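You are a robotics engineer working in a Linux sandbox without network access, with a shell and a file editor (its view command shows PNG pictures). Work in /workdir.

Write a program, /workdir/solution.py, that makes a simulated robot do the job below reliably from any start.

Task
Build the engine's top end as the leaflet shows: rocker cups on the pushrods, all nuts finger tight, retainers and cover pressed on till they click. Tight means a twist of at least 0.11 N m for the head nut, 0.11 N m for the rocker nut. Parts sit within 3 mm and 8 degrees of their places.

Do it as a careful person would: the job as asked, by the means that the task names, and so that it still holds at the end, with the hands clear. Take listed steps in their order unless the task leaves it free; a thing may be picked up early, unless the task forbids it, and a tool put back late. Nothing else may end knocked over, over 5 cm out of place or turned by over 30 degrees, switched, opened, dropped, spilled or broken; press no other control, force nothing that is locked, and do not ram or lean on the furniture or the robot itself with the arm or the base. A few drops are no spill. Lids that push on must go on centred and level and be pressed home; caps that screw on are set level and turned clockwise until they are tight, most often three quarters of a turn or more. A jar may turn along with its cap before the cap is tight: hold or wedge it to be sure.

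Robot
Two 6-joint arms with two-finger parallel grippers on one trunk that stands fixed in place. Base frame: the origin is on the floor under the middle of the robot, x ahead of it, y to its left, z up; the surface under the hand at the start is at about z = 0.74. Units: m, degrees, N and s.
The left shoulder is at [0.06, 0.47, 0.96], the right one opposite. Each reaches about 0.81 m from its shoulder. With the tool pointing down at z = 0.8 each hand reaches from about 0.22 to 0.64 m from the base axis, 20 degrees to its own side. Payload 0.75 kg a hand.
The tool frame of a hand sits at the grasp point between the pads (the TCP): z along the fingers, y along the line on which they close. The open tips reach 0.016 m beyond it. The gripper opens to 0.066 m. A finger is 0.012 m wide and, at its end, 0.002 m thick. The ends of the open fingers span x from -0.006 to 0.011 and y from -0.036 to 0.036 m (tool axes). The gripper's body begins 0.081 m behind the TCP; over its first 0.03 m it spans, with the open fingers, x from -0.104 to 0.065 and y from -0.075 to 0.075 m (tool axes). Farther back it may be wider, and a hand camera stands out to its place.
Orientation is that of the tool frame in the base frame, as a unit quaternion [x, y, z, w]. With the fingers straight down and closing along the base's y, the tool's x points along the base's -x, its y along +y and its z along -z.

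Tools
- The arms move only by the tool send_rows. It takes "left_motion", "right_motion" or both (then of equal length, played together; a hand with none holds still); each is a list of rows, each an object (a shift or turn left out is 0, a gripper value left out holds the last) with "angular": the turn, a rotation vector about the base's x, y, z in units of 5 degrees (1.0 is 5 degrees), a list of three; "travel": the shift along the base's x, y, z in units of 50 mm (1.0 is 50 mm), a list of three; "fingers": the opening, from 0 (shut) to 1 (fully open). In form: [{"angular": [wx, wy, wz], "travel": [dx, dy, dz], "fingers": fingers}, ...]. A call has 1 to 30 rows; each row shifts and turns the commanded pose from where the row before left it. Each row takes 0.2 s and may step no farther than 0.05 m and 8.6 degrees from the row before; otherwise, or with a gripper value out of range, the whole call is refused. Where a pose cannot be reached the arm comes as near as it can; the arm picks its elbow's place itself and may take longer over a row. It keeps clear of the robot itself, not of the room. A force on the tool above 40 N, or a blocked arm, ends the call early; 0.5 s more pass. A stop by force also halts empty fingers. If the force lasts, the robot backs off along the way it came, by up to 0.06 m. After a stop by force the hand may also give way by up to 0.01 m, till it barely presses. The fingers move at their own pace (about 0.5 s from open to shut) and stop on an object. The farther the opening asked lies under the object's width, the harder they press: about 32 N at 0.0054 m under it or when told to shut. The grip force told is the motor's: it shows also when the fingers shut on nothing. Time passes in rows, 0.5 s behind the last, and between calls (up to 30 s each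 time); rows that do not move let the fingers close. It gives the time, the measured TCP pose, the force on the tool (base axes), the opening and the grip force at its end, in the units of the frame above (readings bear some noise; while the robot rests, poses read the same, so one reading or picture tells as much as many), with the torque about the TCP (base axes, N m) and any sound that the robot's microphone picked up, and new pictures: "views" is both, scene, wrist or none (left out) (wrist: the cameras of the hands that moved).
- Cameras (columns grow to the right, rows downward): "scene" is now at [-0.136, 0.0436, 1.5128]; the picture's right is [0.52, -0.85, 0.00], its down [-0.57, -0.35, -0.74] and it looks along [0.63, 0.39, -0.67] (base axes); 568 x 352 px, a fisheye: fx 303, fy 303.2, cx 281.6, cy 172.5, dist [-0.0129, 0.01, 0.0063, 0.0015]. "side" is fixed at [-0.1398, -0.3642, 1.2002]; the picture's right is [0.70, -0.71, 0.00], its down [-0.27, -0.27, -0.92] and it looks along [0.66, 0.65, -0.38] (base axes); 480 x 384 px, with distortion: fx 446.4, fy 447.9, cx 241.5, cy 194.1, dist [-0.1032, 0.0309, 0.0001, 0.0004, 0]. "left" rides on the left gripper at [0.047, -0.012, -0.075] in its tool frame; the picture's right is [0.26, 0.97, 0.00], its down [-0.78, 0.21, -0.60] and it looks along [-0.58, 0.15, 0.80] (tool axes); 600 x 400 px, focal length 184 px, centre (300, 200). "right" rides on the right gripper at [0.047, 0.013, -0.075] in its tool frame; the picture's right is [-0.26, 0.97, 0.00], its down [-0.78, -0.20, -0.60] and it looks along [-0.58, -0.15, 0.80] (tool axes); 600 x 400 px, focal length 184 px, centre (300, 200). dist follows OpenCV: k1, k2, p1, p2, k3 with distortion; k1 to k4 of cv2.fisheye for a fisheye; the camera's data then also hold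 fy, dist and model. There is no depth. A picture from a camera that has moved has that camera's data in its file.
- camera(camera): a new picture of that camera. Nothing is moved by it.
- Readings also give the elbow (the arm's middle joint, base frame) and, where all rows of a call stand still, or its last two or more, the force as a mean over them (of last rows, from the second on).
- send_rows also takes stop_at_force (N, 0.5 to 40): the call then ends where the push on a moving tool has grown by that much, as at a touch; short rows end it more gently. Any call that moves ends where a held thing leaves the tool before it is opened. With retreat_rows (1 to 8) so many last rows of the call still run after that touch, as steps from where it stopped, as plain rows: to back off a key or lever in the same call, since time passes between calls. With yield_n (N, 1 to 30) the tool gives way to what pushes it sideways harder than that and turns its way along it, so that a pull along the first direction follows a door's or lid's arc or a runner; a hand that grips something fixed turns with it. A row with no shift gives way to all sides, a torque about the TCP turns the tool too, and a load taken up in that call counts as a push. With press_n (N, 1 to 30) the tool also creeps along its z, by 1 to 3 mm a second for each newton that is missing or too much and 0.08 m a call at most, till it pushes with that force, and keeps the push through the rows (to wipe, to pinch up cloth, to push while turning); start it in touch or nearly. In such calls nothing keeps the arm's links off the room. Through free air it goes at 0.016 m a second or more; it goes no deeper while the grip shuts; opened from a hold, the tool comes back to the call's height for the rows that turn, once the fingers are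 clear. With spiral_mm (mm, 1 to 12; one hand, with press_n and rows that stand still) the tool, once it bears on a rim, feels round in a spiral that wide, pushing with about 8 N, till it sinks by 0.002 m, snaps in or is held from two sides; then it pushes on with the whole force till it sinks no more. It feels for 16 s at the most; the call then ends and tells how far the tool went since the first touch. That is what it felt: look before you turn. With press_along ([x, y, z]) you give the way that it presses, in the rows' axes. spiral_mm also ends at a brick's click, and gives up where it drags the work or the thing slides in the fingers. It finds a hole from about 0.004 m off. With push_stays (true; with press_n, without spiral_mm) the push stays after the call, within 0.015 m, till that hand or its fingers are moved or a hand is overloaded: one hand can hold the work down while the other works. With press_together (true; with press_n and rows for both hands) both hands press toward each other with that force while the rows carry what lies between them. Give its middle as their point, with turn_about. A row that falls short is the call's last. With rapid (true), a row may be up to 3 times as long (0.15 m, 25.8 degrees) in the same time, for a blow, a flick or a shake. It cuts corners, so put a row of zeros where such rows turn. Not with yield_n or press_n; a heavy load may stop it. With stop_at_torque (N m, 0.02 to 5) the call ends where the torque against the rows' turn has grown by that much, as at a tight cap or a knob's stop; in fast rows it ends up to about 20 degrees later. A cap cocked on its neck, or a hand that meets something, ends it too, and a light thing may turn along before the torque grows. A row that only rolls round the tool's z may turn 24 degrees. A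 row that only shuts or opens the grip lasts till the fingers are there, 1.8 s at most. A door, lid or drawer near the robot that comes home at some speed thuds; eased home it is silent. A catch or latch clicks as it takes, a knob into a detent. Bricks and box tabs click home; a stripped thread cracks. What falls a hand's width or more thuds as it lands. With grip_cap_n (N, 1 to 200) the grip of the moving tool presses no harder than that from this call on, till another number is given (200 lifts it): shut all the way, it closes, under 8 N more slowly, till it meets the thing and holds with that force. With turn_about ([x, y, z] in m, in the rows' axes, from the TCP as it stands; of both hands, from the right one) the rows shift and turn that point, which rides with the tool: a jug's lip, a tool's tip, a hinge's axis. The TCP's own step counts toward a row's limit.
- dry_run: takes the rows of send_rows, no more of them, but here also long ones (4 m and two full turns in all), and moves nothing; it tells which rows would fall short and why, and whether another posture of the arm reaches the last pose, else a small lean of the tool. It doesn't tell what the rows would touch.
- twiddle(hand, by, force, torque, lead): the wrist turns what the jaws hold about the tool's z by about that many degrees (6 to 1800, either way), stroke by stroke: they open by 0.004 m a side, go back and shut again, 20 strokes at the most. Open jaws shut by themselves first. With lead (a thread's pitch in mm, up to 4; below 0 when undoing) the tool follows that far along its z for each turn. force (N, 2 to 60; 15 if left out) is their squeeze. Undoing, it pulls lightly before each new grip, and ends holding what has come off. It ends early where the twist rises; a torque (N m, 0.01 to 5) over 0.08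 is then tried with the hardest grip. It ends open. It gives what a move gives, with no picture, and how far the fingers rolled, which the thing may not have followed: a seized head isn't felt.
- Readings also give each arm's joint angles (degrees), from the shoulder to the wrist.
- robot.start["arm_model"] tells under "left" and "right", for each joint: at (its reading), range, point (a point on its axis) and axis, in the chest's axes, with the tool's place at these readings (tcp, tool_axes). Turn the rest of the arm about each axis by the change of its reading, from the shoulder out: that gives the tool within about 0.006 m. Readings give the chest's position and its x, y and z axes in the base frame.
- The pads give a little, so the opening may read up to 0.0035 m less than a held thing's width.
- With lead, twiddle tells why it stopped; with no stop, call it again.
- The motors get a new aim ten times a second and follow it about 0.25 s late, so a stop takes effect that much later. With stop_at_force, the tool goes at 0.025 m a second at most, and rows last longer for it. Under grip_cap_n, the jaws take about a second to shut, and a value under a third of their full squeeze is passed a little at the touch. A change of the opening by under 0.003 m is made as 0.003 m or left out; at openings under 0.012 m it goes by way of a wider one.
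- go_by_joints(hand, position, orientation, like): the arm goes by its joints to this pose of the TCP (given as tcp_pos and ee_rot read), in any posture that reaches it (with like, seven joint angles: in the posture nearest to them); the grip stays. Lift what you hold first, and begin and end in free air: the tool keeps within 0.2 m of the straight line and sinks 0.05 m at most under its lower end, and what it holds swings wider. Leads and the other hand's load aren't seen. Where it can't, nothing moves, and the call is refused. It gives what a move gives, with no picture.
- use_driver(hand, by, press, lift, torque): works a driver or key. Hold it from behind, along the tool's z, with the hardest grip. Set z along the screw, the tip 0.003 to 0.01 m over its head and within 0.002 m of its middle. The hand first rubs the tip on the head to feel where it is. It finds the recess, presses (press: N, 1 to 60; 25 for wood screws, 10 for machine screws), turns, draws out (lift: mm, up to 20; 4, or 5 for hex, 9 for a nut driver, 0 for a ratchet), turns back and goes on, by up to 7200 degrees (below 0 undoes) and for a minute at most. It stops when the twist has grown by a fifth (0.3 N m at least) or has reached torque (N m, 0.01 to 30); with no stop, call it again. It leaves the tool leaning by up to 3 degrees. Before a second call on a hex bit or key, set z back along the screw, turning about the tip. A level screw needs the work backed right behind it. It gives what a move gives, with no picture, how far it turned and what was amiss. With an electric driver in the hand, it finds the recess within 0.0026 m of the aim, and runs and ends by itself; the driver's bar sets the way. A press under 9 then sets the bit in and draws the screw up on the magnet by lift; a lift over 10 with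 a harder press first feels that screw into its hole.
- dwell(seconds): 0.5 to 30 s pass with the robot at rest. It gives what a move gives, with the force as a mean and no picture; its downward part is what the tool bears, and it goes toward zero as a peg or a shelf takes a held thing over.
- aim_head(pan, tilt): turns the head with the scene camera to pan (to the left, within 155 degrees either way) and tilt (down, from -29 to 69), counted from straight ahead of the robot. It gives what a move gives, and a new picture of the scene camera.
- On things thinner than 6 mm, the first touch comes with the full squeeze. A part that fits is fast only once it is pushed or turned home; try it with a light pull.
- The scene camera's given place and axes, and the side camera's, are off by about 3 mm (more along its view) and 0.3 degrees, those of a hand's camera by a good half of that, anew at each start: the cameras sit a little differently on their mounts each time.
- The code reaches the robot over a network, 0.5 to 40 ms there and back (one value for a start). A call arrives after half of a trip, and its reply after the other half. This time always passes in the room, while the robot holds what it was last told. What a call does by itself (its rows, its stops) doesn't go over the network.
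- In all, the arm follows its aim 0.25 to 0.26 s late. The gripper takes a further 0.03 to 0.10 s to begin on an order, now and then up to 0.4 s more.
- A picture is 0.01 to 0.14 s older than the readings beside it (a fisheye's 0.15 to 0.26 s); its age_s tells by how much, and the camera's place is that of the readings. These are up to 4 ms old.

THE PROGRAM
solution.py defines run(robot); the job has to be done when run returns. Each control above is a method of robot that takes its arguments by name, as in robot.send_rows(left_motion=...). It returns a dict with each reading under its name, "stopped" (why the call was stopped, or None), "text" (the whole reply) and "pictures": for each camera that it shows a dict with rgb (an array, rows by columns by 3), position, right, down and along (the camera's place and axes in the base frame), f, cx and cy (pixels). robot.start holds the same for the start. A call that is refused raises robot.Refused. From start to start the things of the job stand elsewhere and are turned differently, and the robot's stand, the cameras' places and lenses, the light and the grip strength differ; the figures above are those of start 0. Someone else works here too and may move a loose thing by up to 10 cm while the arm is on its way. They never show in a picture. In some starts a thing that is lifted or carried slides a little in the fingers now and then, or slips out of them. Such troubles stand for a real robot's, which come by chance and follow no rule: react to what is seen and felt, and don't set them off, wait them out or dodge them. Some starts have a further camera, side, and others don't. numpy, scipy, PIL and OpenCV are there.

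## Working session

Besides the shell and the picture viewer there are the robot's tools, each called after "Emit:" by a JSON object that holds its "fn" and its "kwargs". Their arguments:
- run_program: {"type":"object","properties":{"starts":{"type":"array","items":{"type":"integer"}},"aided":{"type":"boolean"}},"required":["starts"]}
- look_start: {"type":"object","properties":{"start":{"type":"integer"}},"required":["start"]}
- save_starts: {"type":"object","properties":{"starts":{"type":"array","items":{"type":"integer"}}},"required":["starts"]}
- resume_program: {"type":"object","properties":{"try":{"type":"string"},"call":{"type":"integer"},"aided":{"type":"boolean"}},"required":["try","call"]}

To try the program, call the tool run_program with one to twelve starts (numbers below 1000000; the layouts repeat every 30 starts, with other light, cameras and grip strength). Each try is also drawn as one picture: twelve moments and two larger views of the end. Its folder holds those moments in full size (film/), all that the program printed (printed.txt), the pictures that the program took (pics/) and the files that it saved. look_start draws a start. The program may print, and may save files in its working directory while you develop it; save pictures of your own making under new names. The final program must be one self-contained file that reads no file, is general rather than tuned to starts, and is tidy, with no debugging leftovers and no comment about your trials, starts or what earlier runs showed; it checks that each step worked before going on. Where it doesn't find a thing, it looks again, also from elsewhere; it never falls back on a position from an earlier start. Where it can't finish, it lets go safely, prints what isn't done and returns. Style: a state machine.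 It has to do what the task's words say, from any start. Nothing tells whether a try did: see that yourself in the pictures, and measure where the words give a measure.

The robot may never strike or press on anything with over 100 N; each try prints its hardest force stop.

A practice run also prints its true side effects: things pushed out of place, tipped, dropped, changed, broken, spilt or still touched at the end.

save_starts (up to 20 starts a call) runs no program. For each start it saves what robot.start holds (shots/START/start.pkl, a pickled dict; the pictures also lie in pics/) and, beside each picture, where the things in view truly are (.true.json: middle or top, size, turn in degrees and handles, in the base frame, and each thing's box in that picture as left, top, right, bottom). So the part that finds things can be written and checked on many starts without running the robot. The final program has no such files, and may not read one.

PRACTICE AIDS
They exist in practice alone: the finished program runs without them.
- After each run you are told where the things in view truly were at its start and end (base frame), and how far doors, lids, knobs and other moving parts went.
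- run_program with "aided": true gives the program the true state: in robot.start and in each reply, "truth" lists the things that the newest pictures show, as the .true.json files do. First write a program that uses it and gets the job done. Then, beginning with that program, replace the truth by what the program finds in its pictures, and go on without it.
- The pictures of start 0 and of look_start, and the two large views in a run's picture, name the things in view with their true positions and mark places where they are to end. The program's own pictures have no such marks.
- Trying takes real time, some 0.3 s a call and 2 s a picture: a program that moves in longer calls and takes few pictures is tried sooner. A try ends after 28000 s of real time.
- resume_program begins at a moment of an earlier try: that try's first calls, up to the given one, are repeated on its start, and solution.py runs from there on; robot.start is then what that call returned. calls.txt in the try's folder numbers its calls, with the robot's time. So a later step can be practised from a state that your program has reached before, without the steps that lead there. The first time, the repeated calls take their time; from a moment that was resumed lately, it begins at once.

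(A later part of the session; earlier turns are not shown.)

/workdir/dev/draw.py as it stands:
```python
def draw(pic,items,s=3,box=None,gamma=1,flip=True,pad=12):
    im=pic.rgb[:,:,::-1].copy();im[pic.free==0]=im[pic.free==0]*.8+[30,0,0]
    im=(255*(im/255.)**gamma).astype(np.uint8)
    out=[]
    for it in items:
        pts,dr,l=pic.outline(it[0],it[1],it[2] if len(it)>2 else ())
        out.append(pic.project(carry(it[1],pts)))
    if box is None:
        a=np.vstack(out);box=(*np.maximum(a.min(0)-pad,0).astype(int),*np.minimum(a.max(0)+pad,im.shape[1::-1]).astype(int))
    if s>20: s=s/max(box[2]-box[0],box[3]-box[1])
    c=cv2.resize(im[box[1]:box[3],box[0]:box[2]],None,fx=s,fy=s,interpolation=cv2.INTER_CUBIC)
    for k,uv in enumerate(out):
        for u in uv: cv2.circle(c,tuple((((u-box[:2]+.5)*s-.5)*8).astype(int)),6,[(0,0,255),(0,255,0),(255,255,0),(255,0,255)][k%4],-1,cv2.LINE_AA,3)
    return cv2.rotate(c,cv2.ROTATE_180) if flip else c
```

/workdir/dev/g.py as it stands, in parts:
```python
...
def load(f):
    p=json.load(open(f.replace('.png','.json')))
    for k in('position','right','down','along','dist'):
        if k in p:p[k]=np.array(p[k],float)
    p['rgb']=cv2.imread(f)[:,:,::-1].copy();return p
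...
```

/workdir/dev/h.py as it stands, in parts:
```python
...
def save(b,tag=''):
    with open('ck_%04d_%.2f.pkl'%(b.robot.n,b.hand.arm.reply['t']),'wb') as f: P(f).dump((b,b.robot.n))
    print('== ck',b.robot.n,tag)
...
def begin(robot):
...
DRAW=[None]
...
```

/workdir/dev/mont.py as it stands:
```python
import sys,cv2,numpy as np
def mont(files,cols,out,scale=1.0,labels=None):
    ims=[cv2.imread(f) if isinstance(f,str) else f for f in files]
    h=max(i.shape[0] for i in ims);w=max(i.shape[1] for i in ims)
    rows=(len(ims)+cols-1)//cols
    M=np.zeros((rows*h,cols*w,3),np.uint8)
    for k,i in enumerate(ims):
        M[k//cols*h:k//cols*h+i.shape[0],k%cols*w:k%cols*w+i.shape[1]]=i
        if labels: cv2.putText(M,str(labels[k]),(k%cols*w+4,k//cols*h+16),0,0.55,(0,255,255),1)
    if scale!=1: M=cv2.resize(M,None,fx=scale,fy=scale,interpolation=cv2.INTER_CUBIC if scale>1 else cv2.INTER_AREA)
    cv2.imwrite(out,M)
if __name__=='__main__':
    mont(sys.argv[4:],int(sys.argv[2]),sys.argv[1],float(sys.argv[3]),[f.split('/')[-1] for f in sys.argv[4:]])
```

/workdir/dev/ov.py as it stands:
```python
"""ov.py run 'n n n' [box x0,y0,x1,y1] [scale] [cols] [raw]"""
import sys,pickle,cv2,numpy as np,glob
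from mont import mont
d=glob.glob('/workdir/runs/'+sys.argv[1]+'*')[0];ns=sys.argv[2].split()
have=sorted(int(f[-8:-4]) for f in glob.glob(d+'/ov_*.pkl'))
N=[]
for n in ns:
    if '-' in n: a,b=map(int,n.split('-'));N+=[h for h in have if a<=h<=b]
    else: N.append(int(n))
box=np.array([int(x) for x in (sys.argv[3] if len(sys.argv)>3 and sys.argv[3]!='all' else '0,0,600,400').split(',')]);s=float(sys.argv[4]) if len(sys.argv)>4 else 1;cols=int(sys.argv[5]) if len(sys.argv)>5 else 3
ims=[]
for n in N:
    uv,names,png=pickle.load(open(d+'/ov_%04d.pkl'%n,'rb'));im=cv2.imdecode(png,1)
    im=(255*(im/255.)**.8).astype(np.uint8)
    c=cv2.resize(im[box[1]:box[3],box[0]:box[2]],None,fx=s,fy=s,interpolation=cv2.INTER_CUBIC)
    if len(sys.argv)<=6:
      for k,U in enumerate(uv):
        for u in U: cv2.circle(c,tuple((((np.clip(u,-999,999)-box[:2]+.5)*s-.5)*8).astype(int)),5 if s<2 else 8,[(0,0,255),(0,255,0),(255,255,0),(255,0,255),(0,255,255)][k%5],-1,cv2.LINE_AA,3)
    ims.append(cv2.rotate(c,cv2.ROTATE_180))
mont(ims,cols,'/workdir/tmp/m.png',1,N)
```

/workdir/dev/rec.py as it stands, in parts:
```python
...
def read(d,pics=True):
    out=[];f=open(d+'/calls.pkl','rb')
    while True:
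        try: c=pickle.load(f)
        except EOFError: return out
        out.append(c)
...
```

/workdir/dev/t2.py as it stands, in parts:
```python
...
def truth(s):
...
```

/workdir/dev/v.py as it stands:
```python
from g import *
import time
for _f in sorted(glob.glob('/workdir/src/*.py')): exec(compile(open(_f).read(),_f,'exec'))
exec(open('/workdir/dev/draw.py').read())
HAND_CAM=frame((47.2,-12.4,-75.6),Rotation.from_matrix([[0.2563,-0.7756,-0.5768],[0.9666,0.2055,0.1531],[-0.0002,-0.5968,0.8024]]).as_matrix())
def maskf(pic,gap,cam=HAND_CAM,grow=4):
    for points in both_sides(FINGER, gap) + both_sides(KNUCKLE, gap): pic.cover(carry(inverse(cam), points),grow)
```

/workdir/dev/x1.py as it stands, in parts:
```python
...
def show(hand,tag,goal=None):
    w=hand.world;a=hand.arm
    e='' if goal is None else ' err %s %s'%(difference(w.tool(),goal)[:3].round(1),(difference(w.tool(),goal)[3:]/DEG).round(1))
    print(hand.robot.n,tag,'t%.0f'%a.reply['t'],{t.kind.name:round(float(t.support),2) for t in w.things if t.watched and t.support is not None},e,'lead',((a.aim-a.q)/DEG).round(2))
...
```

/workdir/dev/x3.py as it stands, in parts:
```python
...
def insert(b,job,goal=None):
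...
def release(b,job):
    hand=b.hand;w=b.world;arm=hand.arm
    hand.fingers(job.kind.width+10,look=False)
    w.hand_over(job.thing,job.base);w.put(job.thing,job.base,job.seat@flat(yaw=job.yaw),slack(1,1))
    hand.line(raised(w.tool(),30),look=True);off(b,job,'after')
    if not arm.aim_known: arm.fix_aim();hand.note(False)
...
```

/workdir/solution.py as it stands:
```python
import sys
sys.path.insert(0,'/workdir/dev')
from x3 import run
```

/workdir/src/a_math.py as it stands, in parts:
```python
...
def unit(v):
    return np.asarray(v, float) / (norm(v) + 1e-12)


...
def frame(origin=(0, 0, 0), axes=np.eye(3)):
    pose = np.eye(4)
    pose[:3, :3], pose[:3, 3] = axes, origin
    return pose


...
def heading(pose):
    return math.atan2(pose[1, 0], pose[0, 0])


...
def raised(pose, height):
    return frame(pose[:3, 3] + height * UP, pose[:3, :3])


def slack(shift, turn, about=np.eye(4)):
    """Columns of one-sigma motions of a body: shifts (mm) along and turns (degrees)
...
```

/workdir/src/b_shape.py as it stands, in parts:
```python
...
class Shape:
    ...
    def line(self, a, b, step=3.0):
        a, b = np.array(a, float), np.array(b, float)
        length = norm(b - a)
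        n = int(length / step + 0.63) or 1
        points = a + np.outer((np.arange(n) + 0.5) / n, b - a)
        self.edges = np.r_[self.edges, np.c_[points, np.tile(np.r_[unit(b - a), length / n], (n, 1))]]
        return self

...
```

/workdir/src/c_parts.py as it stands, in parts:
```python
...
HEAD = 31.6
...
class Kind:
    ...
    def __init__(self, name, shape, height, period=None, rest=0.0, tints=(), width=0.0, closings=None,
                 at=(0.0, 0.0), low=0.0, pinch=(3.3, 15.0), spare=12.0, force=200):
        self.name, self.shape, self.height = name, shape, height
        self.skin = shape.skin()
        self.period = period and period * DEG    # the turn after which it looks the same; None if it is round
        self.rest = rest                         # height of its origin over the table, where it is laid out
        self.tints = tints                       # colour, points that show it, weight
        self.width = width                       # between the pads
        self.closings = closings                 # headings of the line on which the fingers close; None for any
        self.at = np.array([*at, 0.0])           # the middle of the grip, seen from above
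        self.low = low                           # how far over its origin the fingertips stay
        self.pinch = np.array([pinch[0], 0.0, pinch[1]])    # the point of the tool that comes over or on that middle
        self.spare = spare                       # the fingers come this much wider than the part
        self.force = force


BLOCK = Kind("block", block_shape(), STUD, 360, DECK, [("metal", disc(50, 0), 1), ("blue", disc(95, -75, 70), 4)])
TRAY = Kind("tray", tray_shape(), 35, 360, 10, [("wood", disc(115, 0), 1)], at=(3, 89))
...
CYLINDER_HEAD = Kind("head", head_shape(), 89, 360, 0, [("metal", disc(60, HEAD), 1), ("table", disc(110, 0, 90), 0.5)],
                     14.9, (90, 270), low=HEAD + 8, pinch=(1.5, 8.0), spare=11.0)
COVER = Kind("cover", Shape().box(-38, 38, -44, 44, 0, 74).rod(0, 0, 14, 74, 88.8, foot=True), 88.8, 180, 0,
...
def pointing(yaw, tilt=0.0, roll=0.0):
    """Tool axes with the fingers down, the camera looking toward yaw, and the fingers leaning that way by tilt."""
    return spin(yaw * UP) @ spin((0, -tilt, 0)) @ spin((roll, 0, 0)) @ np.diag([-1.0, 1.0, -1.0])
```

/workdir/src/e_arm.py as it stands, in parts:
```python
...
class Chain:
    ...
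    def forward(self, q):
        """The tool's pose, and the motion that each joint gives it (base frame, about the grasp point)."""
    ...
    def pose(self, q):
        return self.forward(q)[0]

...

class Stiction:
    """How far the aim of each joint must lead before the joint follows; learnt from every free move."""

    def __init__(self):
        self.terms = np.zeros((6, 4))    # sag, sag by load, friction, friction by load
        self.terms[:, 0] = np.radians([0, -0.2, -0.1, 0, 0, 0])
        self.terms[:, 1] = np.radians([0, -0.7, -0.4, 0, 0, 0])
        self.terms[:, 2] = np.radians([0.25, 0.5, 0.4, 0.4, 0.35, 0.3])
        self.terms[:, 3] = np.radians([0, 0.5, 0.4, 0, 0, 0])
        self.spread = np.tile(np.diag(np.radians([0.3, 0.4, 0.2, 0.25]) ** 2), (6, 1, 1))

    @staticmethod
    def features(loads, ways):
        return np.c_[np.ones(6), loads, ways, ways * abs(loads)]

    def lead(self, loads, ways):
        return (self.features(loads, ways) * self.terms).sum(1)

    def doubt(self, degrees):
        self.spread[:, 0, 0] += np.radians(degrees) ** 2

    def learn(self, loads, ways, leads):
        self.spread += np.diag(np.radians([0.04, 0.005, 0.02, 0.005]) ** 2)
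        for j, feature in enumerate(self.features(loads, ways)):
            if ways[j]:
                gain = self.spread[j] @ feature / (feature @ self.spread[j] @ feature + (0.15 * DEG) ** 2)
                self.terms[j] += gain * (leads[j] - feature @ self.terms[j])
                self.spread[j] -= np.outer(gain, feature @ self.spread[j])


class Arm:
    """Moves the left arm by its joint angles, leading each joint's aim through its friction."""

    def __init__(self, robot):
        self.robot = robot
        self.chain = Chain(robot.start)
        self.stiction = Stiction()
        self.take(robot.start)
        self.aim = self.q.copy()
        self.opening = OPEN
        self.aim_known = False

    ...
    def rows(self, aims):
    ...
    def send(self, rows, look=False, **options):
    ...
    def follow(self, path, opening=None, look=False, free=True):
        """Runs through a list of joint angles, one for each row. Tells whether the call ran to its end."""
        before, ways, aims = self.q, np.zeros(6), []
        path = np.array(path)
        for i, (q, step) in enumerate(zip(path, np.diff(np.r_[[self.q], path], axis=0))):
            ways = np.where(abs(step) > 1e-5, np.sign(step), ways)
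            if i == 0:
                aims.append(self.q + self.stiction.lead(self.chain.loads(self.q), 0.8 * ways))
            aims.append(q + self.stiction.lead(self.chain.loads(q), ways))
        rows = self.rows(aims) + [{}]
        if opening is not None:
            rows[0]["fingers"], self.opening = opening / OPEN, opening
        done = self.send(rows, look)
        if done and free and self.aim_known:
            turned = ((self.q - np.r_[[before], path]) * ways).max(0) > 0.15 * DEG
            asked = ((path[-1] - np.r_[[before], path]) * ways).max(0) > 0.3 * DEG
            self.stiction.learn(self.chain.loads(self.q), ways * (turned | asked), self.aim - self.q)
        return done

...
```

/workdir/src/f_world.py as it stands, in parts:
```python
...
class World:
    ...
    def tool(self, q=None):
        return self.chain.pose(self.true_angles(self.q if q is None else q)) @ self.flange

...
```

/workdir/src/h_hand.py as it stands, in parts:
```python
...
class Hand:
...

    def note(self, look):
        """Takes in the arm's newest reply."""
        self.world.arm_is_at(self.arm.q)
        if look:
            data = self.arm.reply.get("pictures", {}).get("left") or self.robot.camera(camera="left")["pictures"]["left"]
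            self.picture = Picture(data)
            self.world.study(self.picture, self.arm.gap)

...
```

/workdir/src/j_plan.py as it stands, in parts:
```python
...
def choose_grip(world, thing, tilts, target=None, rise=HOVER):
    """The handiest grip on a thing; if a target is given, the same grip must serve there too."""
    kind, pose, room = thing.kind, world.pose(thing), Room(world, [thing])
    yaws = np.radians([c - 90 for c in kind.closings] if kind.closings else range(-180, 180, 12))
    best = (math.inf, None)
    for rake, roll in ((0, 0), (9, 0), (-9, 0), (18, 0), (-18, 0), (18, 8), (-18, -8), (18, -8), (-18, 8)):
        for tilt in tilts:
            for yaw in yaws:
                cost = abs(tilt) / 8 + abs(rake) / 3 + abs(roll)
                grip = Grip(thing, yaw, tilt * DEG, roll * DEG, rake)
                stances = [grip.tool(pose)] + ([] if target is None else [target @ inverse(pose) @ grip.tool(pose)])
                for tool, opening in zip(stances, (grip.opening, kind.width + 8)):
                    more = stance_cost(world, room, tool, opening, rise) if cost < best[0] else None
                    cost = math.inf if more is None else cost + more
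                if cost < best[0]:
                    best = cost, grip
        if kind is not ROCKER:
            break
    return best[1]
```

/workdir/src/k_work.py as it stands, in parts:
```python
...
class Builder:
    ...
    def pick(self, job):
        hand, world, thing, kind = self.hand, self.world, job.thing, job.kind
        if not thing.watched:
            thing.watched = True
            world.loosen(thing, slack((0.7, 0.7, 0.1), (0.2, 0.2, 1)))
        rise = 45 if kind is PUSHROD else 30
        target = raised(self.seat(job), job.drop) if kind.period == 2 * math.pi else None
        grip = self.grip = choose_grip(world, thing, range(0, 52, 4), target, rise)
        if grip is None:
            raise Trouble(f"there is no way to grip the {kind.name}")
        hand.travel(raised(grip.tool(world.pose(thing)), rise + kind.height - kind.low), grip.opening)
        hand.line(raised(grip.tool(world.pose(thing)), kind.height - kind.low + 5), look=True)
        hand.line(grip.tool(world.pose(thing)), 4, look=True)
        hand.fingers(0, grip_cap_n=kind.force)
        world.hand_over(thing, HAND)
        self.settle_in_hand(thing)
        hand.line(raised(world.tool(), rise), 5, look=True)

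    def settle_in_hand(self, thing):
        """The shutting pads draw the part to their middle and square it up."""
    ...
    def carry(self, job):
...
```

View /workdir/tmp/m.png

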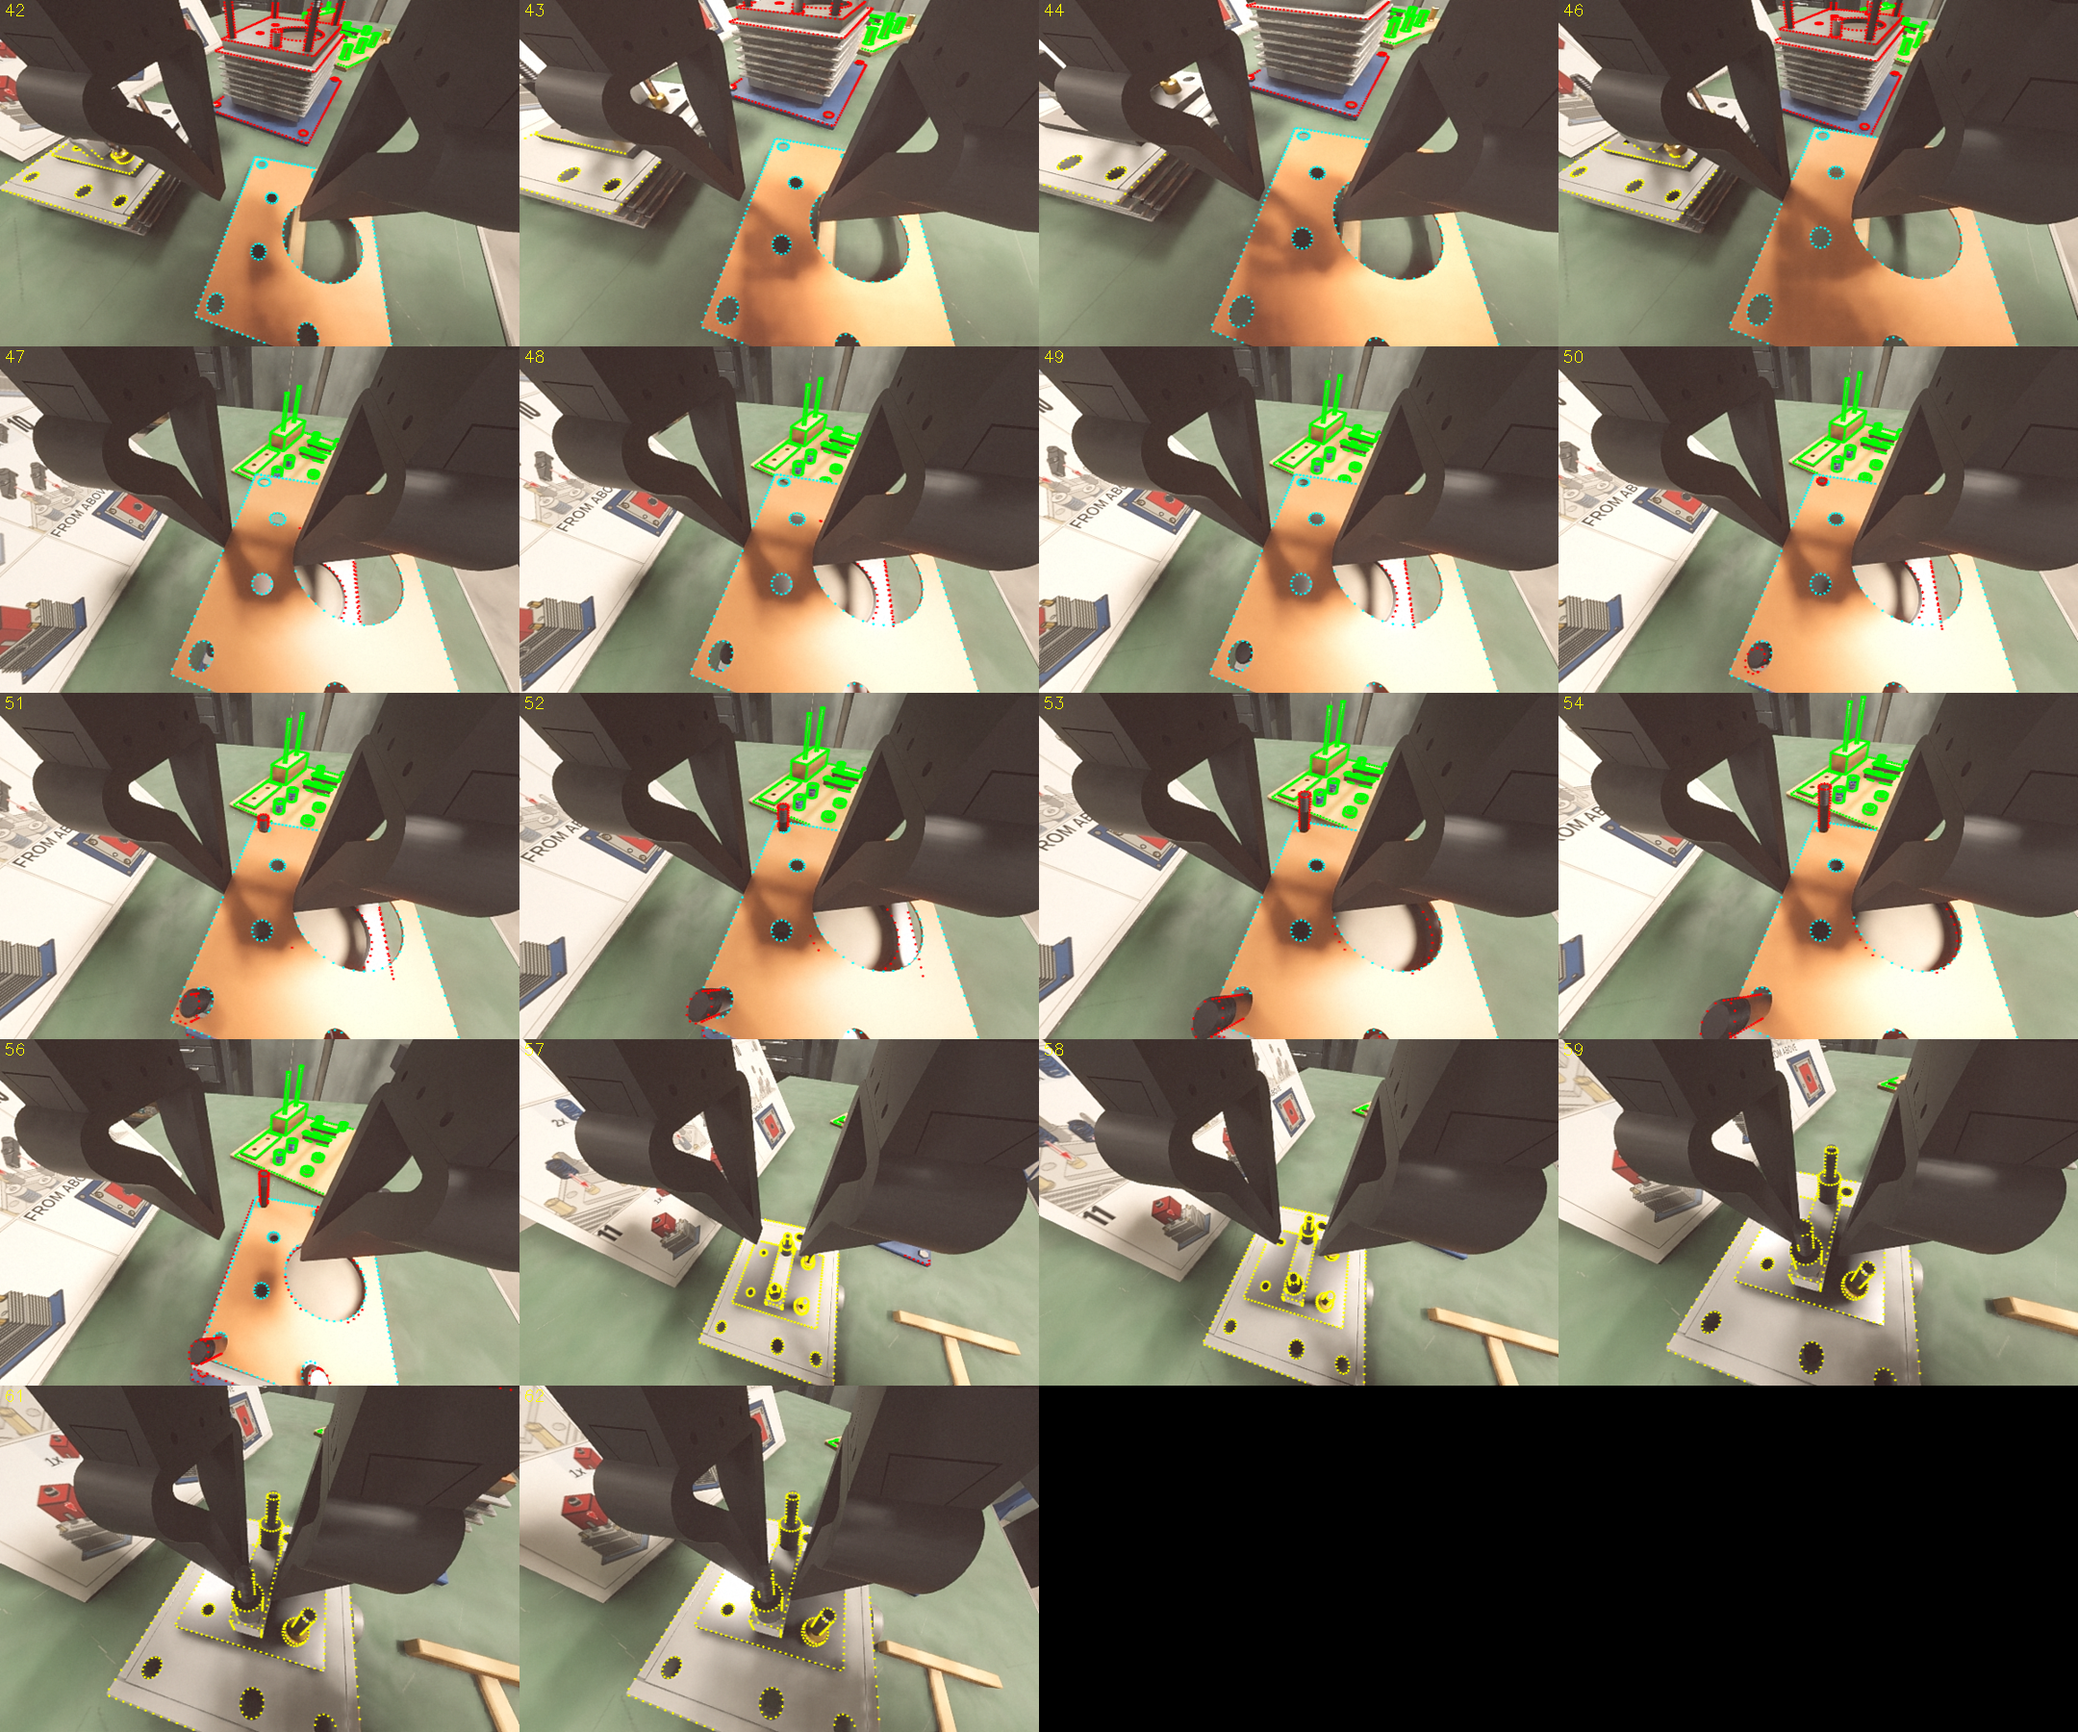

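```bash
cd /workdir; cat > dev/x4.py <<'E'
from h import *
def tau(b):
    arm=b.hand.arm;r=arm.reply;J=arm.chain.forward(arm.q)[1];F=np.array(r.get('left_mean force') or r['left_ft_force'])
    return J[:3].T@F/1000+J[3:].T@np.array(r['left_ft_torque'])
def go(b,aim,n=3):
    arm=b.hand.arm;ok=arm.send(arm.rows([aim])+[{}]*n);b.hand.note(False)
    print(b.robot.n,'q',(arm.q/DEG),'lead',((aim-arm.q)/DEG),'tau',tau(b),'z %.1f'%b.world.tool()[2,3],'err %.0f'%norm((arm.chain.pose(aim)-arm.chain.pose(arm.q))[:3,3]),arm.reply['stopped'] or '')
    return ok
def run(robot):
    b=begin(robot);hand=b.hand;w=b.world;arm=hand.arm
    go(b,arm.aim.copy())
    for i in range(12):
        if not go(b,arm.aim+np.radians([0,-.7,0,0,0,0])): break
    for i in range(10):
        if not go(b,arm.aim+np.radians([0,.7,0,0,0,0])): break
E
sed -i 's/x3/x4/' solution.py
```

```text
(no output)
```

Emit:
{"fn": "resume_program", "kwargs": {"try": "009_start0", "call": 61}}

```text
start 0: the program ran to its end; ended at 191 s after 15 calls; force stops 0; side effects: wj head is still touched; picture: runs/010_start0/film.png
truly, at the start (base frame, m): locating dowel middle [0.566, 0.089, 0.76], turned -111.0 degrees; locating dowel middle [0.548, 0.042, 0.76], turned -111.0 degrees; copper head gasket middle [0.355, 0.532, 0.755], turned -76.0 degrees; cylinder head middle [0.53, 0.536, 0.784], turned -76.0 degrees; valve spring middle [0.51, 0.11, 0.761], turned -111.0 degrees; engine pushrod middle [0.522, -0.023, 0.805], turned -111.0 degrees; rocker arm middle [0.444, 0.018, 0.757], turned -111.0 degrees; valve spring middle [0.492, 0.064, 0.761], turned -111.0 degrees; engine pushrod middle [0.503, -0.075, 0.805], turned -111.0 degrees; rocker arm middle [0.427, -0.024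, 0.757], turned -111.0 degrees; head nut middle [0.398, 0.153, 0.761], turned -111.0 degrees; head nut middle [0.377, 0.099, 0.761], turned -111.0 degrees; head nut middle [0.356, 0.045, 0.761], turned -111.0 degrees; head nut middle [0.335, -0.009, 0.761], turned -111.0 degrees; spring retainer middle [0.454, 0.132, 0.754], turned -111.0 degrees; rocker nut middle [0.439, -0.074, 0.757], turned -111.0 degrees
truly, at the end (base frame, m): locating dowel middle [0.445, 0.394, 0.824], turned -80.0 degrees; locating dowel middle [0.445, 0.286, 0.824], turned -56.0 degrees; copper head gasket middle [0.456, 0.339, 0.823], turned -90.0 degrees; cylinder head middle [0.517, 0.535, 0.784], turned -76.0 degrees; valve spring middle [0.509, 0.111, 0.761], turned -111.0 degrees; engine pushrod middle [0.522, -0.023, 0.805], turned -111.0 degrees; rocker arm middle [0.443, 0.018, 0.757], turned -111.0 degrees; valve spring middle [0.491, 0.064, 0.761], turned -111.0 degrees; engine pushrod middle [0.503, -0.074, 0.805], turned -111.0 degrees; rocker arm middle [0.427, -0.024, 0.757], turned -111.0 degrees; head nut middle [0.397, 0.153, 0.761], turned -111.0 degrees; head nut middle [0.376, 0.099, 0.761], turned -111.0 degrees; head nut middle [0.356, 0.045, 0.761], turned -111.0 degrees; head nut middle [0.335, -0.009, 0.761], turned -111.0 degrees; spring retainer middle [0.453, 0.132, 0.754], turned -111.0 degrees; rocker nut middle [0.439, -0.073, 0.757], turned -111.0 degrees
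resumed /workdir/runs/009_start0/ck_0061_170.80.pkl
62 q [ -7.39  37.27  85.78  -1.3   59.91 -83.5 ] lead [ 0.01 -5.59 -0.99  0.04  0.35 -0.17] tau [-0.05  5.99  2.43  0.07 -0.68  0.04] z 799.8 err 54 
63 q [ -7.4   37.21  85.77  -1.31  59.99 -83.51] lead [ 0.02 -6.22 -0.97  0.04  0.27 -0.17] tau [ 0.03  5.76  1.29 -0.01 -1.35 -0.05] z 800.4 err 60 
64 q [ -7.41  37.13  85.72  -1.31  60.19 -83.51] lead [ 0.03 -6.84 -0.92  0.05  0.07 -0.16] tau [ 0.02  6.31  2.09  0.07 -1.03  0.02] z 801.3 err 65 
65 q [ -7.4   37.08  85.37  -1.27  60.48 -83.49] lead [ 0.02 -7.49 -0.58  0.01 -0.22 -0.18] tau [-0.02  6.48  2.01  0.02 -1.17  0.01] z 803.2 err 69 
66 q [ -7.42  37.11  85.29  -1.21  60.5  -83.5 ] lead [ 0.04 -8.22 -0.49 -0.05 -0.23 -0.17] tau [-0.12  6.24  1.66 -0.   -1.34  0.  ] z 803.3 err 75 stopped in row 3 (left hand): the arm was blocked; the commanded pose is now the measured one
67 q [ -7.43  37.52  85.77  -1.18  60.29 -83.58] lead [ 0.01  0.29 -0.48 -0.03  0.2   0.07] tau [ 0.07  3.51  1.78  0.14 -0.23  0.02] z 797.9 err 2 
68 q [ -7.46  37.65  85.61  -1.12  60.48 -83.5 ] lead [ 0.04  0.86 -0.32 -0.09  0.01 -0.  ] tau [0.2  1.01 1.24 0.19 0.18 0.04] z 797.5 err 6 
69 q [ -7.49  38.01  85.58  -1.17  60.57 -83.48] lead [ 0.07  1.2  -0.3  -0.04 -0.08 -0.02] tau [ 0.18 -1.44  0.13  0.08  0.28  0.02] z 794.7 err 9 
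70 q [ -7.48  38.1   85.55  -1.19  60.56 -83.47] lead [ 0.06  1.81 -0.26 -0.03 -0.07 -0.03] tau [ 0.04 -3.77 -0.69 -0.02  0.86 -0.03] z 794.2 err 14 
71 q [ -7.48  38.12  85.54  -1.19  60.55 -83.47] lead [ 0.06  2.49 -0.25 -0.03 -0.05 -0.03] tau [-0.19 -6.71 -2.39 -0.16  0.82 -0.  ] z 794.1 err 20 
72 q [ -7.49  38.17  85.48  -1.19  60.59 -83.48] lead [ 0.07  3.14 -0.19 -0.02 -0.09 -0.03] tau [-0.1  -8.41 -2.47 -0.09  1.29 -0.  ] z 793.8 err 26 
73 q [ -7.49  38.19  85.47  -1.19  60.57 -83.48] lead [ 0.07  3.82 -0.18 -0.02 -0.08 -0.03] tau [-0.02 -9.94 -3.28 -0.16  1.41  0.01] z 793.8 err 32 
74 q [ -7.47  38.37  85.45  -1.2   60.49 -83.4 ] lead [ 0.05  4.34 -0.16 -0.01  0.   -0.1 ] tau [  0.1  -11.18  -4.77  -0.13   0.83  -0.02] z 792.3 err 37 
75 q [ -7.46  38.39  85.48  -1.28  60.4  -83.38] lead [ 0.04  5.02 -0.19  0.07  0.1  -0.12] tau [ -0.4  -13.72  -5.17  -0.29   1.54   0.03] z 792.1 err 42 
76 q [ -7.43  38.54  85.23  -1.33  60.7  -83.42] lead [ 0.01  5.57  0.06  0.12 -0.21 -0.09] tau [  0.08 -14.75  -4.49  -0.05   2.14   0.02] z 792.0 err 48
```

```bash
cd /workdir/dev; python3 - <<'E'
from v import *
from t2 import truth
R=pickle.load(open('../tmp/lay.pkl','rb'))
for s in range(30):
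    o=truth(s);h=o['head'];B=R[s]['block'];c=R[s]['cover'];g=o['gasket']
    f=lambda p:'(%3.0f %3.0f r%3.0f b%3.0f y%4.0f)'%(*p[:2,3],norm(p[:2,3]-(60,470)),math.atan2(p[1,3]-470,p[0,3]-60)/DEG,heading(p)/DEG)
    print(s,'head',f(h),'block',f(B),'cover',f(c),'gasket',f(g))
E
```

```text
0 head (534 537 r479 b  8 y -76) block (458 335 r420 b-19 y -90) cover (403 707 r417 b 35 y  83) gasket (355 532 r301 b 12 y -76)
1 head (530 540 r475 b  9 y-101) block (801 978 r898 b 34 y 154) cover (507 749 r527 b 32 y  56) gasket (357 589 r320 b 22 y -86)
2 head (509 536 r453 b  8 y -65) block (454 329 r419 b-20 y -90) cover (532 707 r528 b 27 y  50) gasket (330 576 r290 b 21 y-113)
3 head (597 566 r546 b 10 y -87) block (502 337 r462 b-17 y -90) cover (530 715 r530 b 28 y  61) gasket (433 564 r385 b 14 y-105)
4 head (533 512 r475 b  5 y -83) block (455 341 r416 b-18 y -91) cover (321 670 r329 b 37 y 128) gasket (322 485 r262 b  3 y-121)
5 head (503 540 r449 b  9 y -83) block (450 339 r412 b-19 y -90) cover (454 701 r457 b 30 y  93) gasket (295 498 r237 b  7 y -93)
6 head (498 539 r443 b  9 y-111) block (455 341 r415 b-18 y -90) cover (469 715 r476 b 31 y  84) gasket (325 543 r275 b 15 y-105)
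7 head (522 574 r473 b 13 y -63) block (444 342 r405 b-18 y -90) cover (421 748 r456 b 38 y  88) gasket (311 476 r251 b  1 y-107)
8 head (513 550 r460 b 10 y-122) block (442 335 r405 b-19 y -90) cover (526 716 r526 b 28 y 131) gasket (299 494 r240 b  6 y -81)
9 head (528 567 r478 b 12 y -90) block (458 336 r420 b-19 y -90) cover (509 748 r529 b 32 y  71) gasket (337 532 r284 b 13 y -55)
10 head (518 570 r469 b 12 y-114) block (456 344 r415 b-18 y -90) cover (389 760 r438 b 41 y 115) gasket (326 508 r269 b  8 y -66)
11 head (530 579 r482 b 13 y -75) block (502 339 r461 b-16 y -90) cover (406 749 r444 b 39 y  86) gasket (355 565 r310 b 18 y -94)
12 head (435 634 r409 b 24 y -98) block (394 390 r343 b-13 y -90) cover (480 793 r530 b 38 y 120) gasket (242 540 r195 b 21 y -92)
13 head (531 562 r480 b 11 y -75) block (449 335 r412 b-19 y -90) cover (316 647 r311 b 35 y  57) gasket (326 496 r267 b  6 y -74)
14 head (559 559 r507 b 10 y -97) block (453 338 r415 b-19 y -90) cover (495 715 r499 b 29 y  57) gasket (383 550 r333 b 14 y -68)
15 head (542 570 r492 b 12 y -88) block (457 341 r418 b-18 y -90) cover (292 705 r330 b 45 y  84) gasket (313 544 r264 b 16 y -74)
16 head (515 568 r465 b 12 y -99) block (442 338 r404 b-19 y -90) cover (385 758 r434 b 42 y  93) gasket (305 578 r268 b 24 y-102)
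17 head (500 522 r443 b  7 y-117) block (740 908 r809 b 33 y  90) cover (495 748 r516 b 33 y  55) gasket (309 468 r249 b -0 y -93)
18 head (526 561 r475 b 11 y -83) block (447 335 r410 b-19 y -90) cover (319 660 r321 b 36 y  58) gasket (354 516 r298 b  9 y -96)
19 head (500 572 r452 b 13 y -72) block (460 348 r418 b-17 y -89) cover (311 731 r362 b 46 y  61) gasket (307 561 r263 b 20 y-104)
20 head (498 544 r444 b 10 y-107) block (449 339 r411 b-19 y -90) cover (377 752 r424 b 42 y 109) gasket (324 546 r275 b 16 y -93)
21 head (475 555 r424 b 12 y -90) block (674 906 r753 b 35 y  89) cover (399 677 r397 b 31 y  85) gasket (319 517 r263 b 10 y-104)
22 head (521 503 r462 b  4 y -94) block (458 342 r419 b-18 y -90) cover (367 632 r347 b 28 y 123) gasket (326 478 r266 b  2 y-117)
23 head (604 523 r547 b  6 y -91) block (506 339 r465 b-16 y -92) cover (607 708 r596 b 23 y  75) gasket (374 550 r324 b 14 y -67)
24 head (515 576 r467 b 13 y -66) block (446 339 r408 b-19 y -90) cover (459 763 r495 b 36 y  57) gasket (315 583 r279 b 24 y -75)
25 head (580 526 r523 b  6 y -86) block (507 344 r465 b-16 y -89) cover (513 721 r518 b 29 y  94) gasket (417 518 r360 b  8 y -60)
26 head (508 586 r463 b 14 y -94) block (458 338 r419 b-18 y -90) cover (357 652 r348 b 31 y  54) gasket (317 505 r259 b  8 y-110)
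27 head (534 576 r486 b 13 y -82) block (447 341 r408 b-19 y -90) cover (361 757 r416 b 44 y 116) gasket (308 519 r253 b 11 y-108)
28 head (541 532 r485 b  7 y -74) block (458 343 r418 b-18 y -89) cover (319 742 r375 b 46 y 122) gasket (307 458 r247 b -3 y -85)
29 head (541 537 r486 b  8 y -96) block (453 337 r415 b-19 y -90) cover (319 707 r351 b 43 y  94) gasket (306 553 r260 b 19 y-100)
```

```bash
cd /workdir; python3 - <<'E'
p='src/c_parts.py';s=open(p).read()
s=s.replace("at=(0.0, 0.0), low=0.0, pinch=(3.3, 15.0), spare=12.0, force=200):","at=(0.0, 0.0), low=0.0, pinch=(3.3, 15.0), spare=12.0, force=200, tilt=0, weight=0.0):")
s=s.replace("        self.force = force\n","        self.force = force\n        self.tilt = tilt                         # the best lean of the hand, in degrees\n        self.weight = weight\n")
s=s.replace("14.9, (90, 270), low=HEAD + 8, pinch=(1.5, 8.0), spare=11.0)","55.5, (0, 180), (0, -1.5), HEAD + 8, (3.3, 12.0), 11.0, tilt=40, weight=7.0)")
open(p,'w').write(s)
p='src/j_plan.py';s=open(p).read()
s=s.replace("cost = abs(tilt) / 8 +","cost = abs(tilt - kind.tilt) / 8 +")
open(p,'w').write(s)
p='src/e_arm.py';s=open(p).read()
a=s.index('class Stiction');b=s.index('class Arm')
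s=s[:a]+'''class Stiction:
    """How far the aim of each joint must lead before the joint follows; learnt from every free move."""

    def __init__(self, chain):
        self.chain = chain
        self.payload = 0.0
        self.terms = np.radians([[0, 0.2, -0.3, 0, -0.1, 0],         # sag
                                 [0, -1.0, 0, 0, -0.1, 0],           # sag by the hand's weight
                                 [0, -0.3, -0.2, -1.0, -0.7, 0],     # sag by the payload
                                 [0.15, 0.45, 0.4, 0.15, 0.3, 0.2],  # friction
                                 [0, 0.5, 0.1, 0, 0.1, 0],           # friction by the hand's weight
                                 [0, 0.1, 0.05, 0.2, 0.1, 0]]).T     # friction by the payload
        sizes = [(0.3, 0.4, 0.2 if j < 3 else 0.8, 0.2, 0.25, 0.1 if j < 3 else 0.3) for j in range(6)]
        self.spread = np.array([np.diag(np.radians(size) ** 2) for size in sizes])

    def features(self, q, ways):
        loads, torques = self.chain.loads(q), -self.payload * self.chain.forward(q)[1][2] / 1000
        return np.c_[np.ones(6), loads, torques, ways, ways * abs(loads), ways * abs(torques)]

    def lead(self, q, ways):
        return (self.features(q, ways) * self.terms).sum(1)

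    def learn(self, q, ways, leads):
        self.spread += np.diag(np.radians([0.04, 0.005, 0, 0.02, 0.005, 0]) ** 2)
        for j, feature in enumerate(self.features(q, ways)):
            if ways[j]:
                gain = self.spread[j] @ feature / (feature @ self.spread[j] @ feature + (0.15 * DEG) ** 2)
                self.terms[j] += gain * (leads[j] - feature @ self.terms[j])
                self.spread[j] -= np.outer(gain, feature @ self.spread[j])


'''+s[b:]
s=s.replace("Stiction()","Stiction(self.chain)").replace("self.stiction.lead(self.chain.loads(self.q), 0.8","self.stiction.lead(self.q, 0.8").replace("self.stiction.lead(self.chain.loads(q), ways)","self.stiction.lead(q, ways)").replace("self.stiction.learn(self.chain.loads(self.q),","self.stiction.learn(self.q,")
open(p,'w').write(s)
p='src/k_work.py';s=open(p).read()
s=s.replace("""        self.settle_in_hand(thing)
""","""        self.settle_in_hand(thing)
        hand.bear(kind.weight)
""")
open(p,'w').write(s)
p='src/h_hand.py';s=open(p).read()
s=s.replace("""    def note(self, look):""","""    def bear(self, weight):
        \"\"\"A change of the payload bends the arm in a way that the readings do not show.\"\"\"
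        change = weight - self.arm.stiction.payload
        self.world.spread[OFFSETS, OFFSETS] += np.diag(np.radians([0.005, 0.03, 0.03, 0.06, 0.06, 0.02]) * change) ** 2
        self.arm.stiction.payload = weight

    def note(self, look):""")
open(p,'w').write(s)
E
cat > dev/x5.py <<'E'
from x3 import *
def run(robot):
    b=begin(robot);DRAW[0]=b.robot;hand=b.hand;w=b.world;arm=hand.arm
    old=arm.stiction;arm.stiction=Stiction(arm.chain);arm.stiction.terms[:,[0,1,3,4]]=old.terms
    for j in range(6): arm.stiction.spread[j][np.ix_([0,1,3,4],[0,1,3,4])]=old.spread[j]
    j=b.jobs[2];j.thing.watched=False;w.put(j.thing,j.base,j.seat,slack(.1,.1))
    for job in b.jobs[3:4]:
        b.pick(job);print('grip',b.grip.yaw/DEG,b.grip.tilt/DEG,arm.q/DEG,(arm.aim-arm.q)/DEG);save(b,'picked');b.carry(job);save(b,'carried');print(arm.stiction.terms/DEG,w.errors.reshape(3,6)/DEG)
        insert(b,job);hand.bear(0);release(b,job);save(b,'done')
E
sed -i 's/x4/x5/' solution.py
```

```text
(no output)
```

Emit:
{"fn": "resume_program", "kwargs": {"try": "009_start0", "call": 56}}

```text
start 0: the program ran to its end; ended at 212 s after 17 calls; force stops 0; side effects: none; picture: runs/011_start0/film.png
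truly, at the start (base frame, m): locating dowel middle [0.566, 0.089, 0.76], turned -111.0 degrees; locating dowel middle [0.548, 0.042, 0.76], turned -111.0 degrees; copper head gasket middle [0.355, 0.532, 0.755], turned -76.0 degrees; cylinder head middle [0.53, 0.536, 0.784], turned -76.0 degrees; valve spring middle [0.51, 0.11, 0.761], turned -111.0 degrees; engine pushrod middle [0.522, -0.023, 0.805], turned -111.0 degrees; rocker arm middle [0.444, 0.018, 0.757], turned -111.0 degrees; valve spring middle [0.492, 0.064, 0.761], turned -111.0 degrees; engine pushrod middle [0.503, -0.075, 0.805], turned -111.0 degrees; rocker arm middle [0.427, -0.024, 0.757], turned -111.0 degrees; head nut middle [0.398, 0.153, 0.761], turned -111.0 degrees; head nut middle [0.377, 0.099, 0.761], turned -111.0 degrees; head nut middle [0.356, 0.045, 0.761], turned -111.0 degrees; head nut middle [0.335, -0.009, 0.761], turned -111.0 degrees; spring retainer middle [0.454, 0.132, 0.754], turned -111.0 degrees; rocker nut middle [0.439, -0.074, 0.757], turned -111.0 degrees
truly, at the end (base frame, m): locating dowel middle [0.445, 0.394, 0.824], turned -79.0 degrees; locating dowel middle [0.445, 0.286, 0.824], turned -57.0 degrees; copper head gasket middle [0.455, 0.339, 0.823], turned -90.0 degrees; cylinder head middle [0.45, 0.34, 0.868], turned -90.0 degrees; valve spring middle [0.509, 0.111, 0.761], turned -111.0 degrees; engine pushrod middle [0.522, -0.023, 0.805], turned -111.0 degrees; rocker arm middle [0.443, 0.018, 0.757], turned -111.0 degrees; valve spring middle [0.491, 0.064, 0.761], turned -111.0 degrees; engine pushrod middle [0.503, -0.074, 0.805], turned -111.0 degrees; rocker arm middle [0.427, -0.024, 0.757], turned -111.0 degrees; head nut middle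 [0.397, 0.153, 0.761], turned -111.0 degrees; head nut middle [0.376, 0.099, 0.761], turned -111.0 degrees; head nut middle [0.356, 0.045, 0.761], turned -111.0 degrees; head nut middle [0.335, -0.009, 0.761], turned -111.0 degrees; spring retainer middle [0.453, 0.132, 0.754], turned -111.0 degrees; rocker nut middle [0.439, -0.073, 0.757], turned -111.0 degrees
force: [-1.33, 0.47, 4.58]
  62 t174 line err [ 1.3 -0.5 -3.1] [-0.   0.3  0.1] F[  0.   0. -13.] gap 55.8/32N head:0.60 held [24.  -0.1 53.5] [ 111.7 -111.9  -28. ] 
grip 90.0 28.0 [ -5.87  22.99 112.07 -13.9   17.69  19.21] [-0.09 -4.38 -0.82  0.08 -0.21 -0.6 ]
== ck 62 picked
  63 t179 travel err [ 1.6 -0.7  0.5] [-0.2 -0.1  0.2] F[  4.  -2. -10.] gap 55.8/32N tray:0.55 head:0.57 held [24.1 -0.1 53.5] [ 111.6 -111.9  -28. ] 
  64 t181 line err [-0.3 -0.1 -3.3] [ 0.1  0.3 -0.1] F[ 1. -1. -7.] gap 55.8/32N tray:0.52 head:0.56 held [24.1 -0.1 53.5] [ 111.5 -111.9  -28. ] 
== ck 64 carried
[[ 0.03  0.    0.    0.1   0.    0.  ]
 [ 0.23 -1.1  -0.5   0.52  0.42  0.1 ]
 [-0.5   0.19 -0.03  0.45 -0.03  0.02]
 [-0.11 -0.11 -0.69  0.13  0.04  0.21]
 [ 0.03 -0.16 -0.77  0.32  0.   -0.06]
 [-0.18 -0.    0.    0.26 -0.    0.  ]] [[ 0.26  0.1   0.29  1.31 -0.27 -0.2 ]
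 [ 0.   -0.1  -0.04 -0.01 -0.15  0.  ]
 [ 0.01  0.02 -0.04 -0.04 -0.   -0.01]]
   OFF  [ 0.1 -0.7 41.4] [-0.4  0.1 -0.1]
  65 t182 line err [-0.1 -0.2 -2.1] [ 0.1  0.4 -0.1] F[  2.  -2. -12.] gap 55.8/32N tray:0.52 head:0.56 held [24.1 -0.1 53.5] [ 111.5 -112.   -28. ] 
   OFF 4.5 [ 0.1 -0.5 41.1] [-0.4  0.1 -0.1]
  66 t184 line err [ 0.  -0.6  0.6] [-0.1 -0.  -0.1] F[ 1. -0. -7.] gap 55.8/32N tray:0.53 head:0.56 held [24.1 -0.1 53.5] [ 111.5 -112.   -28. ] 
   OFF 34.7 [ 0.6  0.  35.3] [ 0.  -0.1 -0.1]
  67 t186 line err [-0.4 -1.2  1.5] [-0.3 -0.1 -0.2] F[ 1. -1. -7.] gap 55.8/32N tray:0.54 head:0.58 held [24.1 -0.1 53.5] [ 111.5 -112.   -28. ] 
   OFF 25.700000000000003 [ 1.4 -0.3 27.2] [ 0.1 -0.3 -0.2]
  68 t188 line err [-0.3 -1.3  1.8] [-0.2 -0.2 -0.2] F[ 2. -2. -7.] gap 55.8/32N tray:0.52 head:0.57 held [24.1 -0.1 53.5] [ 111.5 -112.   -28. ] 
   OFF 16.700000000000003 [ 1.5 -0.1 18.5] [ 0.2 -0.2 -0.2]
  69 t190 line err [-0.1 -1.5  2.3] [-0.3 -0.4 -0.2] F[-0. -3. -6.] gap 55.8/32N tray:0.55 head:0.57 held [24.1 -0.1 53.5] [ 111.4 -112.   -28. ] 
   OFF 7.700000000000003 [ 1.8  0.2 10. ] [ 0.4 -0.3 -0.2]
  70 t208 send_rows F[ 6. -1.  4.] gap 55.8/32N [0.38, -0.09, 0.12] None block:0.33 tray:0.54 head:0.44 left_mean force: [1.83, 1.15, 0.16] | the left tool went since the first touch: [-0.0018, -0.0013, 0.0]
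   OFF spiral [ 2.4  0.2 -3.5] [1.6 0.1 0.7]
  71 t210 fingers  F[-1. -1.  1.] gap 65.9/0N   left_mean force: [0.03, -0.05, 0.17]
  72 t211 line err [-2.1  0.1  8.1] [-0.4 -0.7  0.6] F[-0. -1. -1.] gap 65.9/0N tray:0.56 head:0.67  
   OFF after [ 1.6 -0.9 -1.4] [-0.3  0.1 -0.2]
== ck 73 done
```

```bash
cd /workdir; cat > dev/x4.py <<'E'
from h import *
def tau(b):
    arm=b.hand.arm;r=arm.reply;J=arm.chain.forward(arm.q)[1];F=np.array(r.get('left_mean force') or r['left_ft_force'])
    return J[:3].T@F/1000+J[3:].T@np.array(r['left_ft_torque'])
def G(w,weight=8.7):
    q=w.q;sh=w.chain.shoulder;T=w.chain.pose(q);u=unit((T[:3,3]-WRIST*T[:3,2]-sh)*(1,1,0))
    xe=305.9*math.sin(q[1]+11.3*DEG);xw=(T[:3,3]-WRIST*T[:3,2]-sh)@u;xt=(T[:3,3]-sh)@u
    g=9.8e-3*(0.8*.6*xe+.79*(.67*xe+.33*xw)+.32*(.15*xe+.85*xw)+1.15*(.7*xw+.3*xt))
    return g,g+weight*xt/1000
def go(b,aim,n=6):
    arm=b.hand.arm;ok=arm.send(arm.rows([aim])+[{}]*n);b.hand.note(False)
    print(b.robot.n,'q',(arm.q/DEG),'lead %.2f'%((aim-arm.q)/DEG)[1],'tau %.1f'%tau(b)[1],'G %.2f %.2f'%G(b.world),arm.reply['stopped'] or '')
    return ok
def run(robot):
    b=begin(robot);hand=b.hand;w=b.world;arm=hand.arm
    hand.line(raised(w.tool(),80))
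    for r in (470,490,510,530,550,570):
        a=28*DEG
        hand.line(frame((60+r*math.cos(a),470+r*math.sin(a),900),pointing(a,28*DEG)));print('r',r)
        for lead in (-3,-4.5,-6,-6):
            aim=arm.aim.copy();aim[1]=arm.q[1]+lead*DEG
            if not go(b,aim): break
E
sed -i 's/x5/x4/' solution.py; cut -c1-220 runs/011_start0/printed.txt | head -8;python3 dev/ov.py 011 "58-72" all 0.9 4
```

```text
resumed /workdir/runs/009_start0/ck_0056_156.80.pkl
  58 t165 travel err [ 0.1 -0.9 -0.9] [ 0.1 -0.3  0.1] F[ 1. -0.  1.] gap 65.9/0N cover:0.64 head:0.73  
  59 t167 line err [1.  0.9 1.1] [ 0.2  0.  -0.8] F[1. 1. 2.] gap 65.9/0N head:0.70  
  60 t170 line err [ 0.7 -0.4  1.7] [ 0.2 -0.1 -0.7] F[0. 0. 1.] gap 65.9/0N head:0.60  
  61 t172 fingers  F[-1.  0.  6.] gap 55.8/32N   left_mean force: [-1.33, 0.47, 4.58]
  62 t174 line err [ 1.3 -0.5 -3.1] [-0.   0.3  0.1] F[  0.   0. -13.] gap 55.8/32N head:0.60 held [24.  -0.1 53.5] [ 111.7 -111.9  -28. ] 
grip 90.0 28.0 [ -5.87  22.99 112.07 -13.9   17.69  19.21] [-0.09 -4.38 -0.82  0.08 -0.21 -0.6 ]
== ck 62 picked
```

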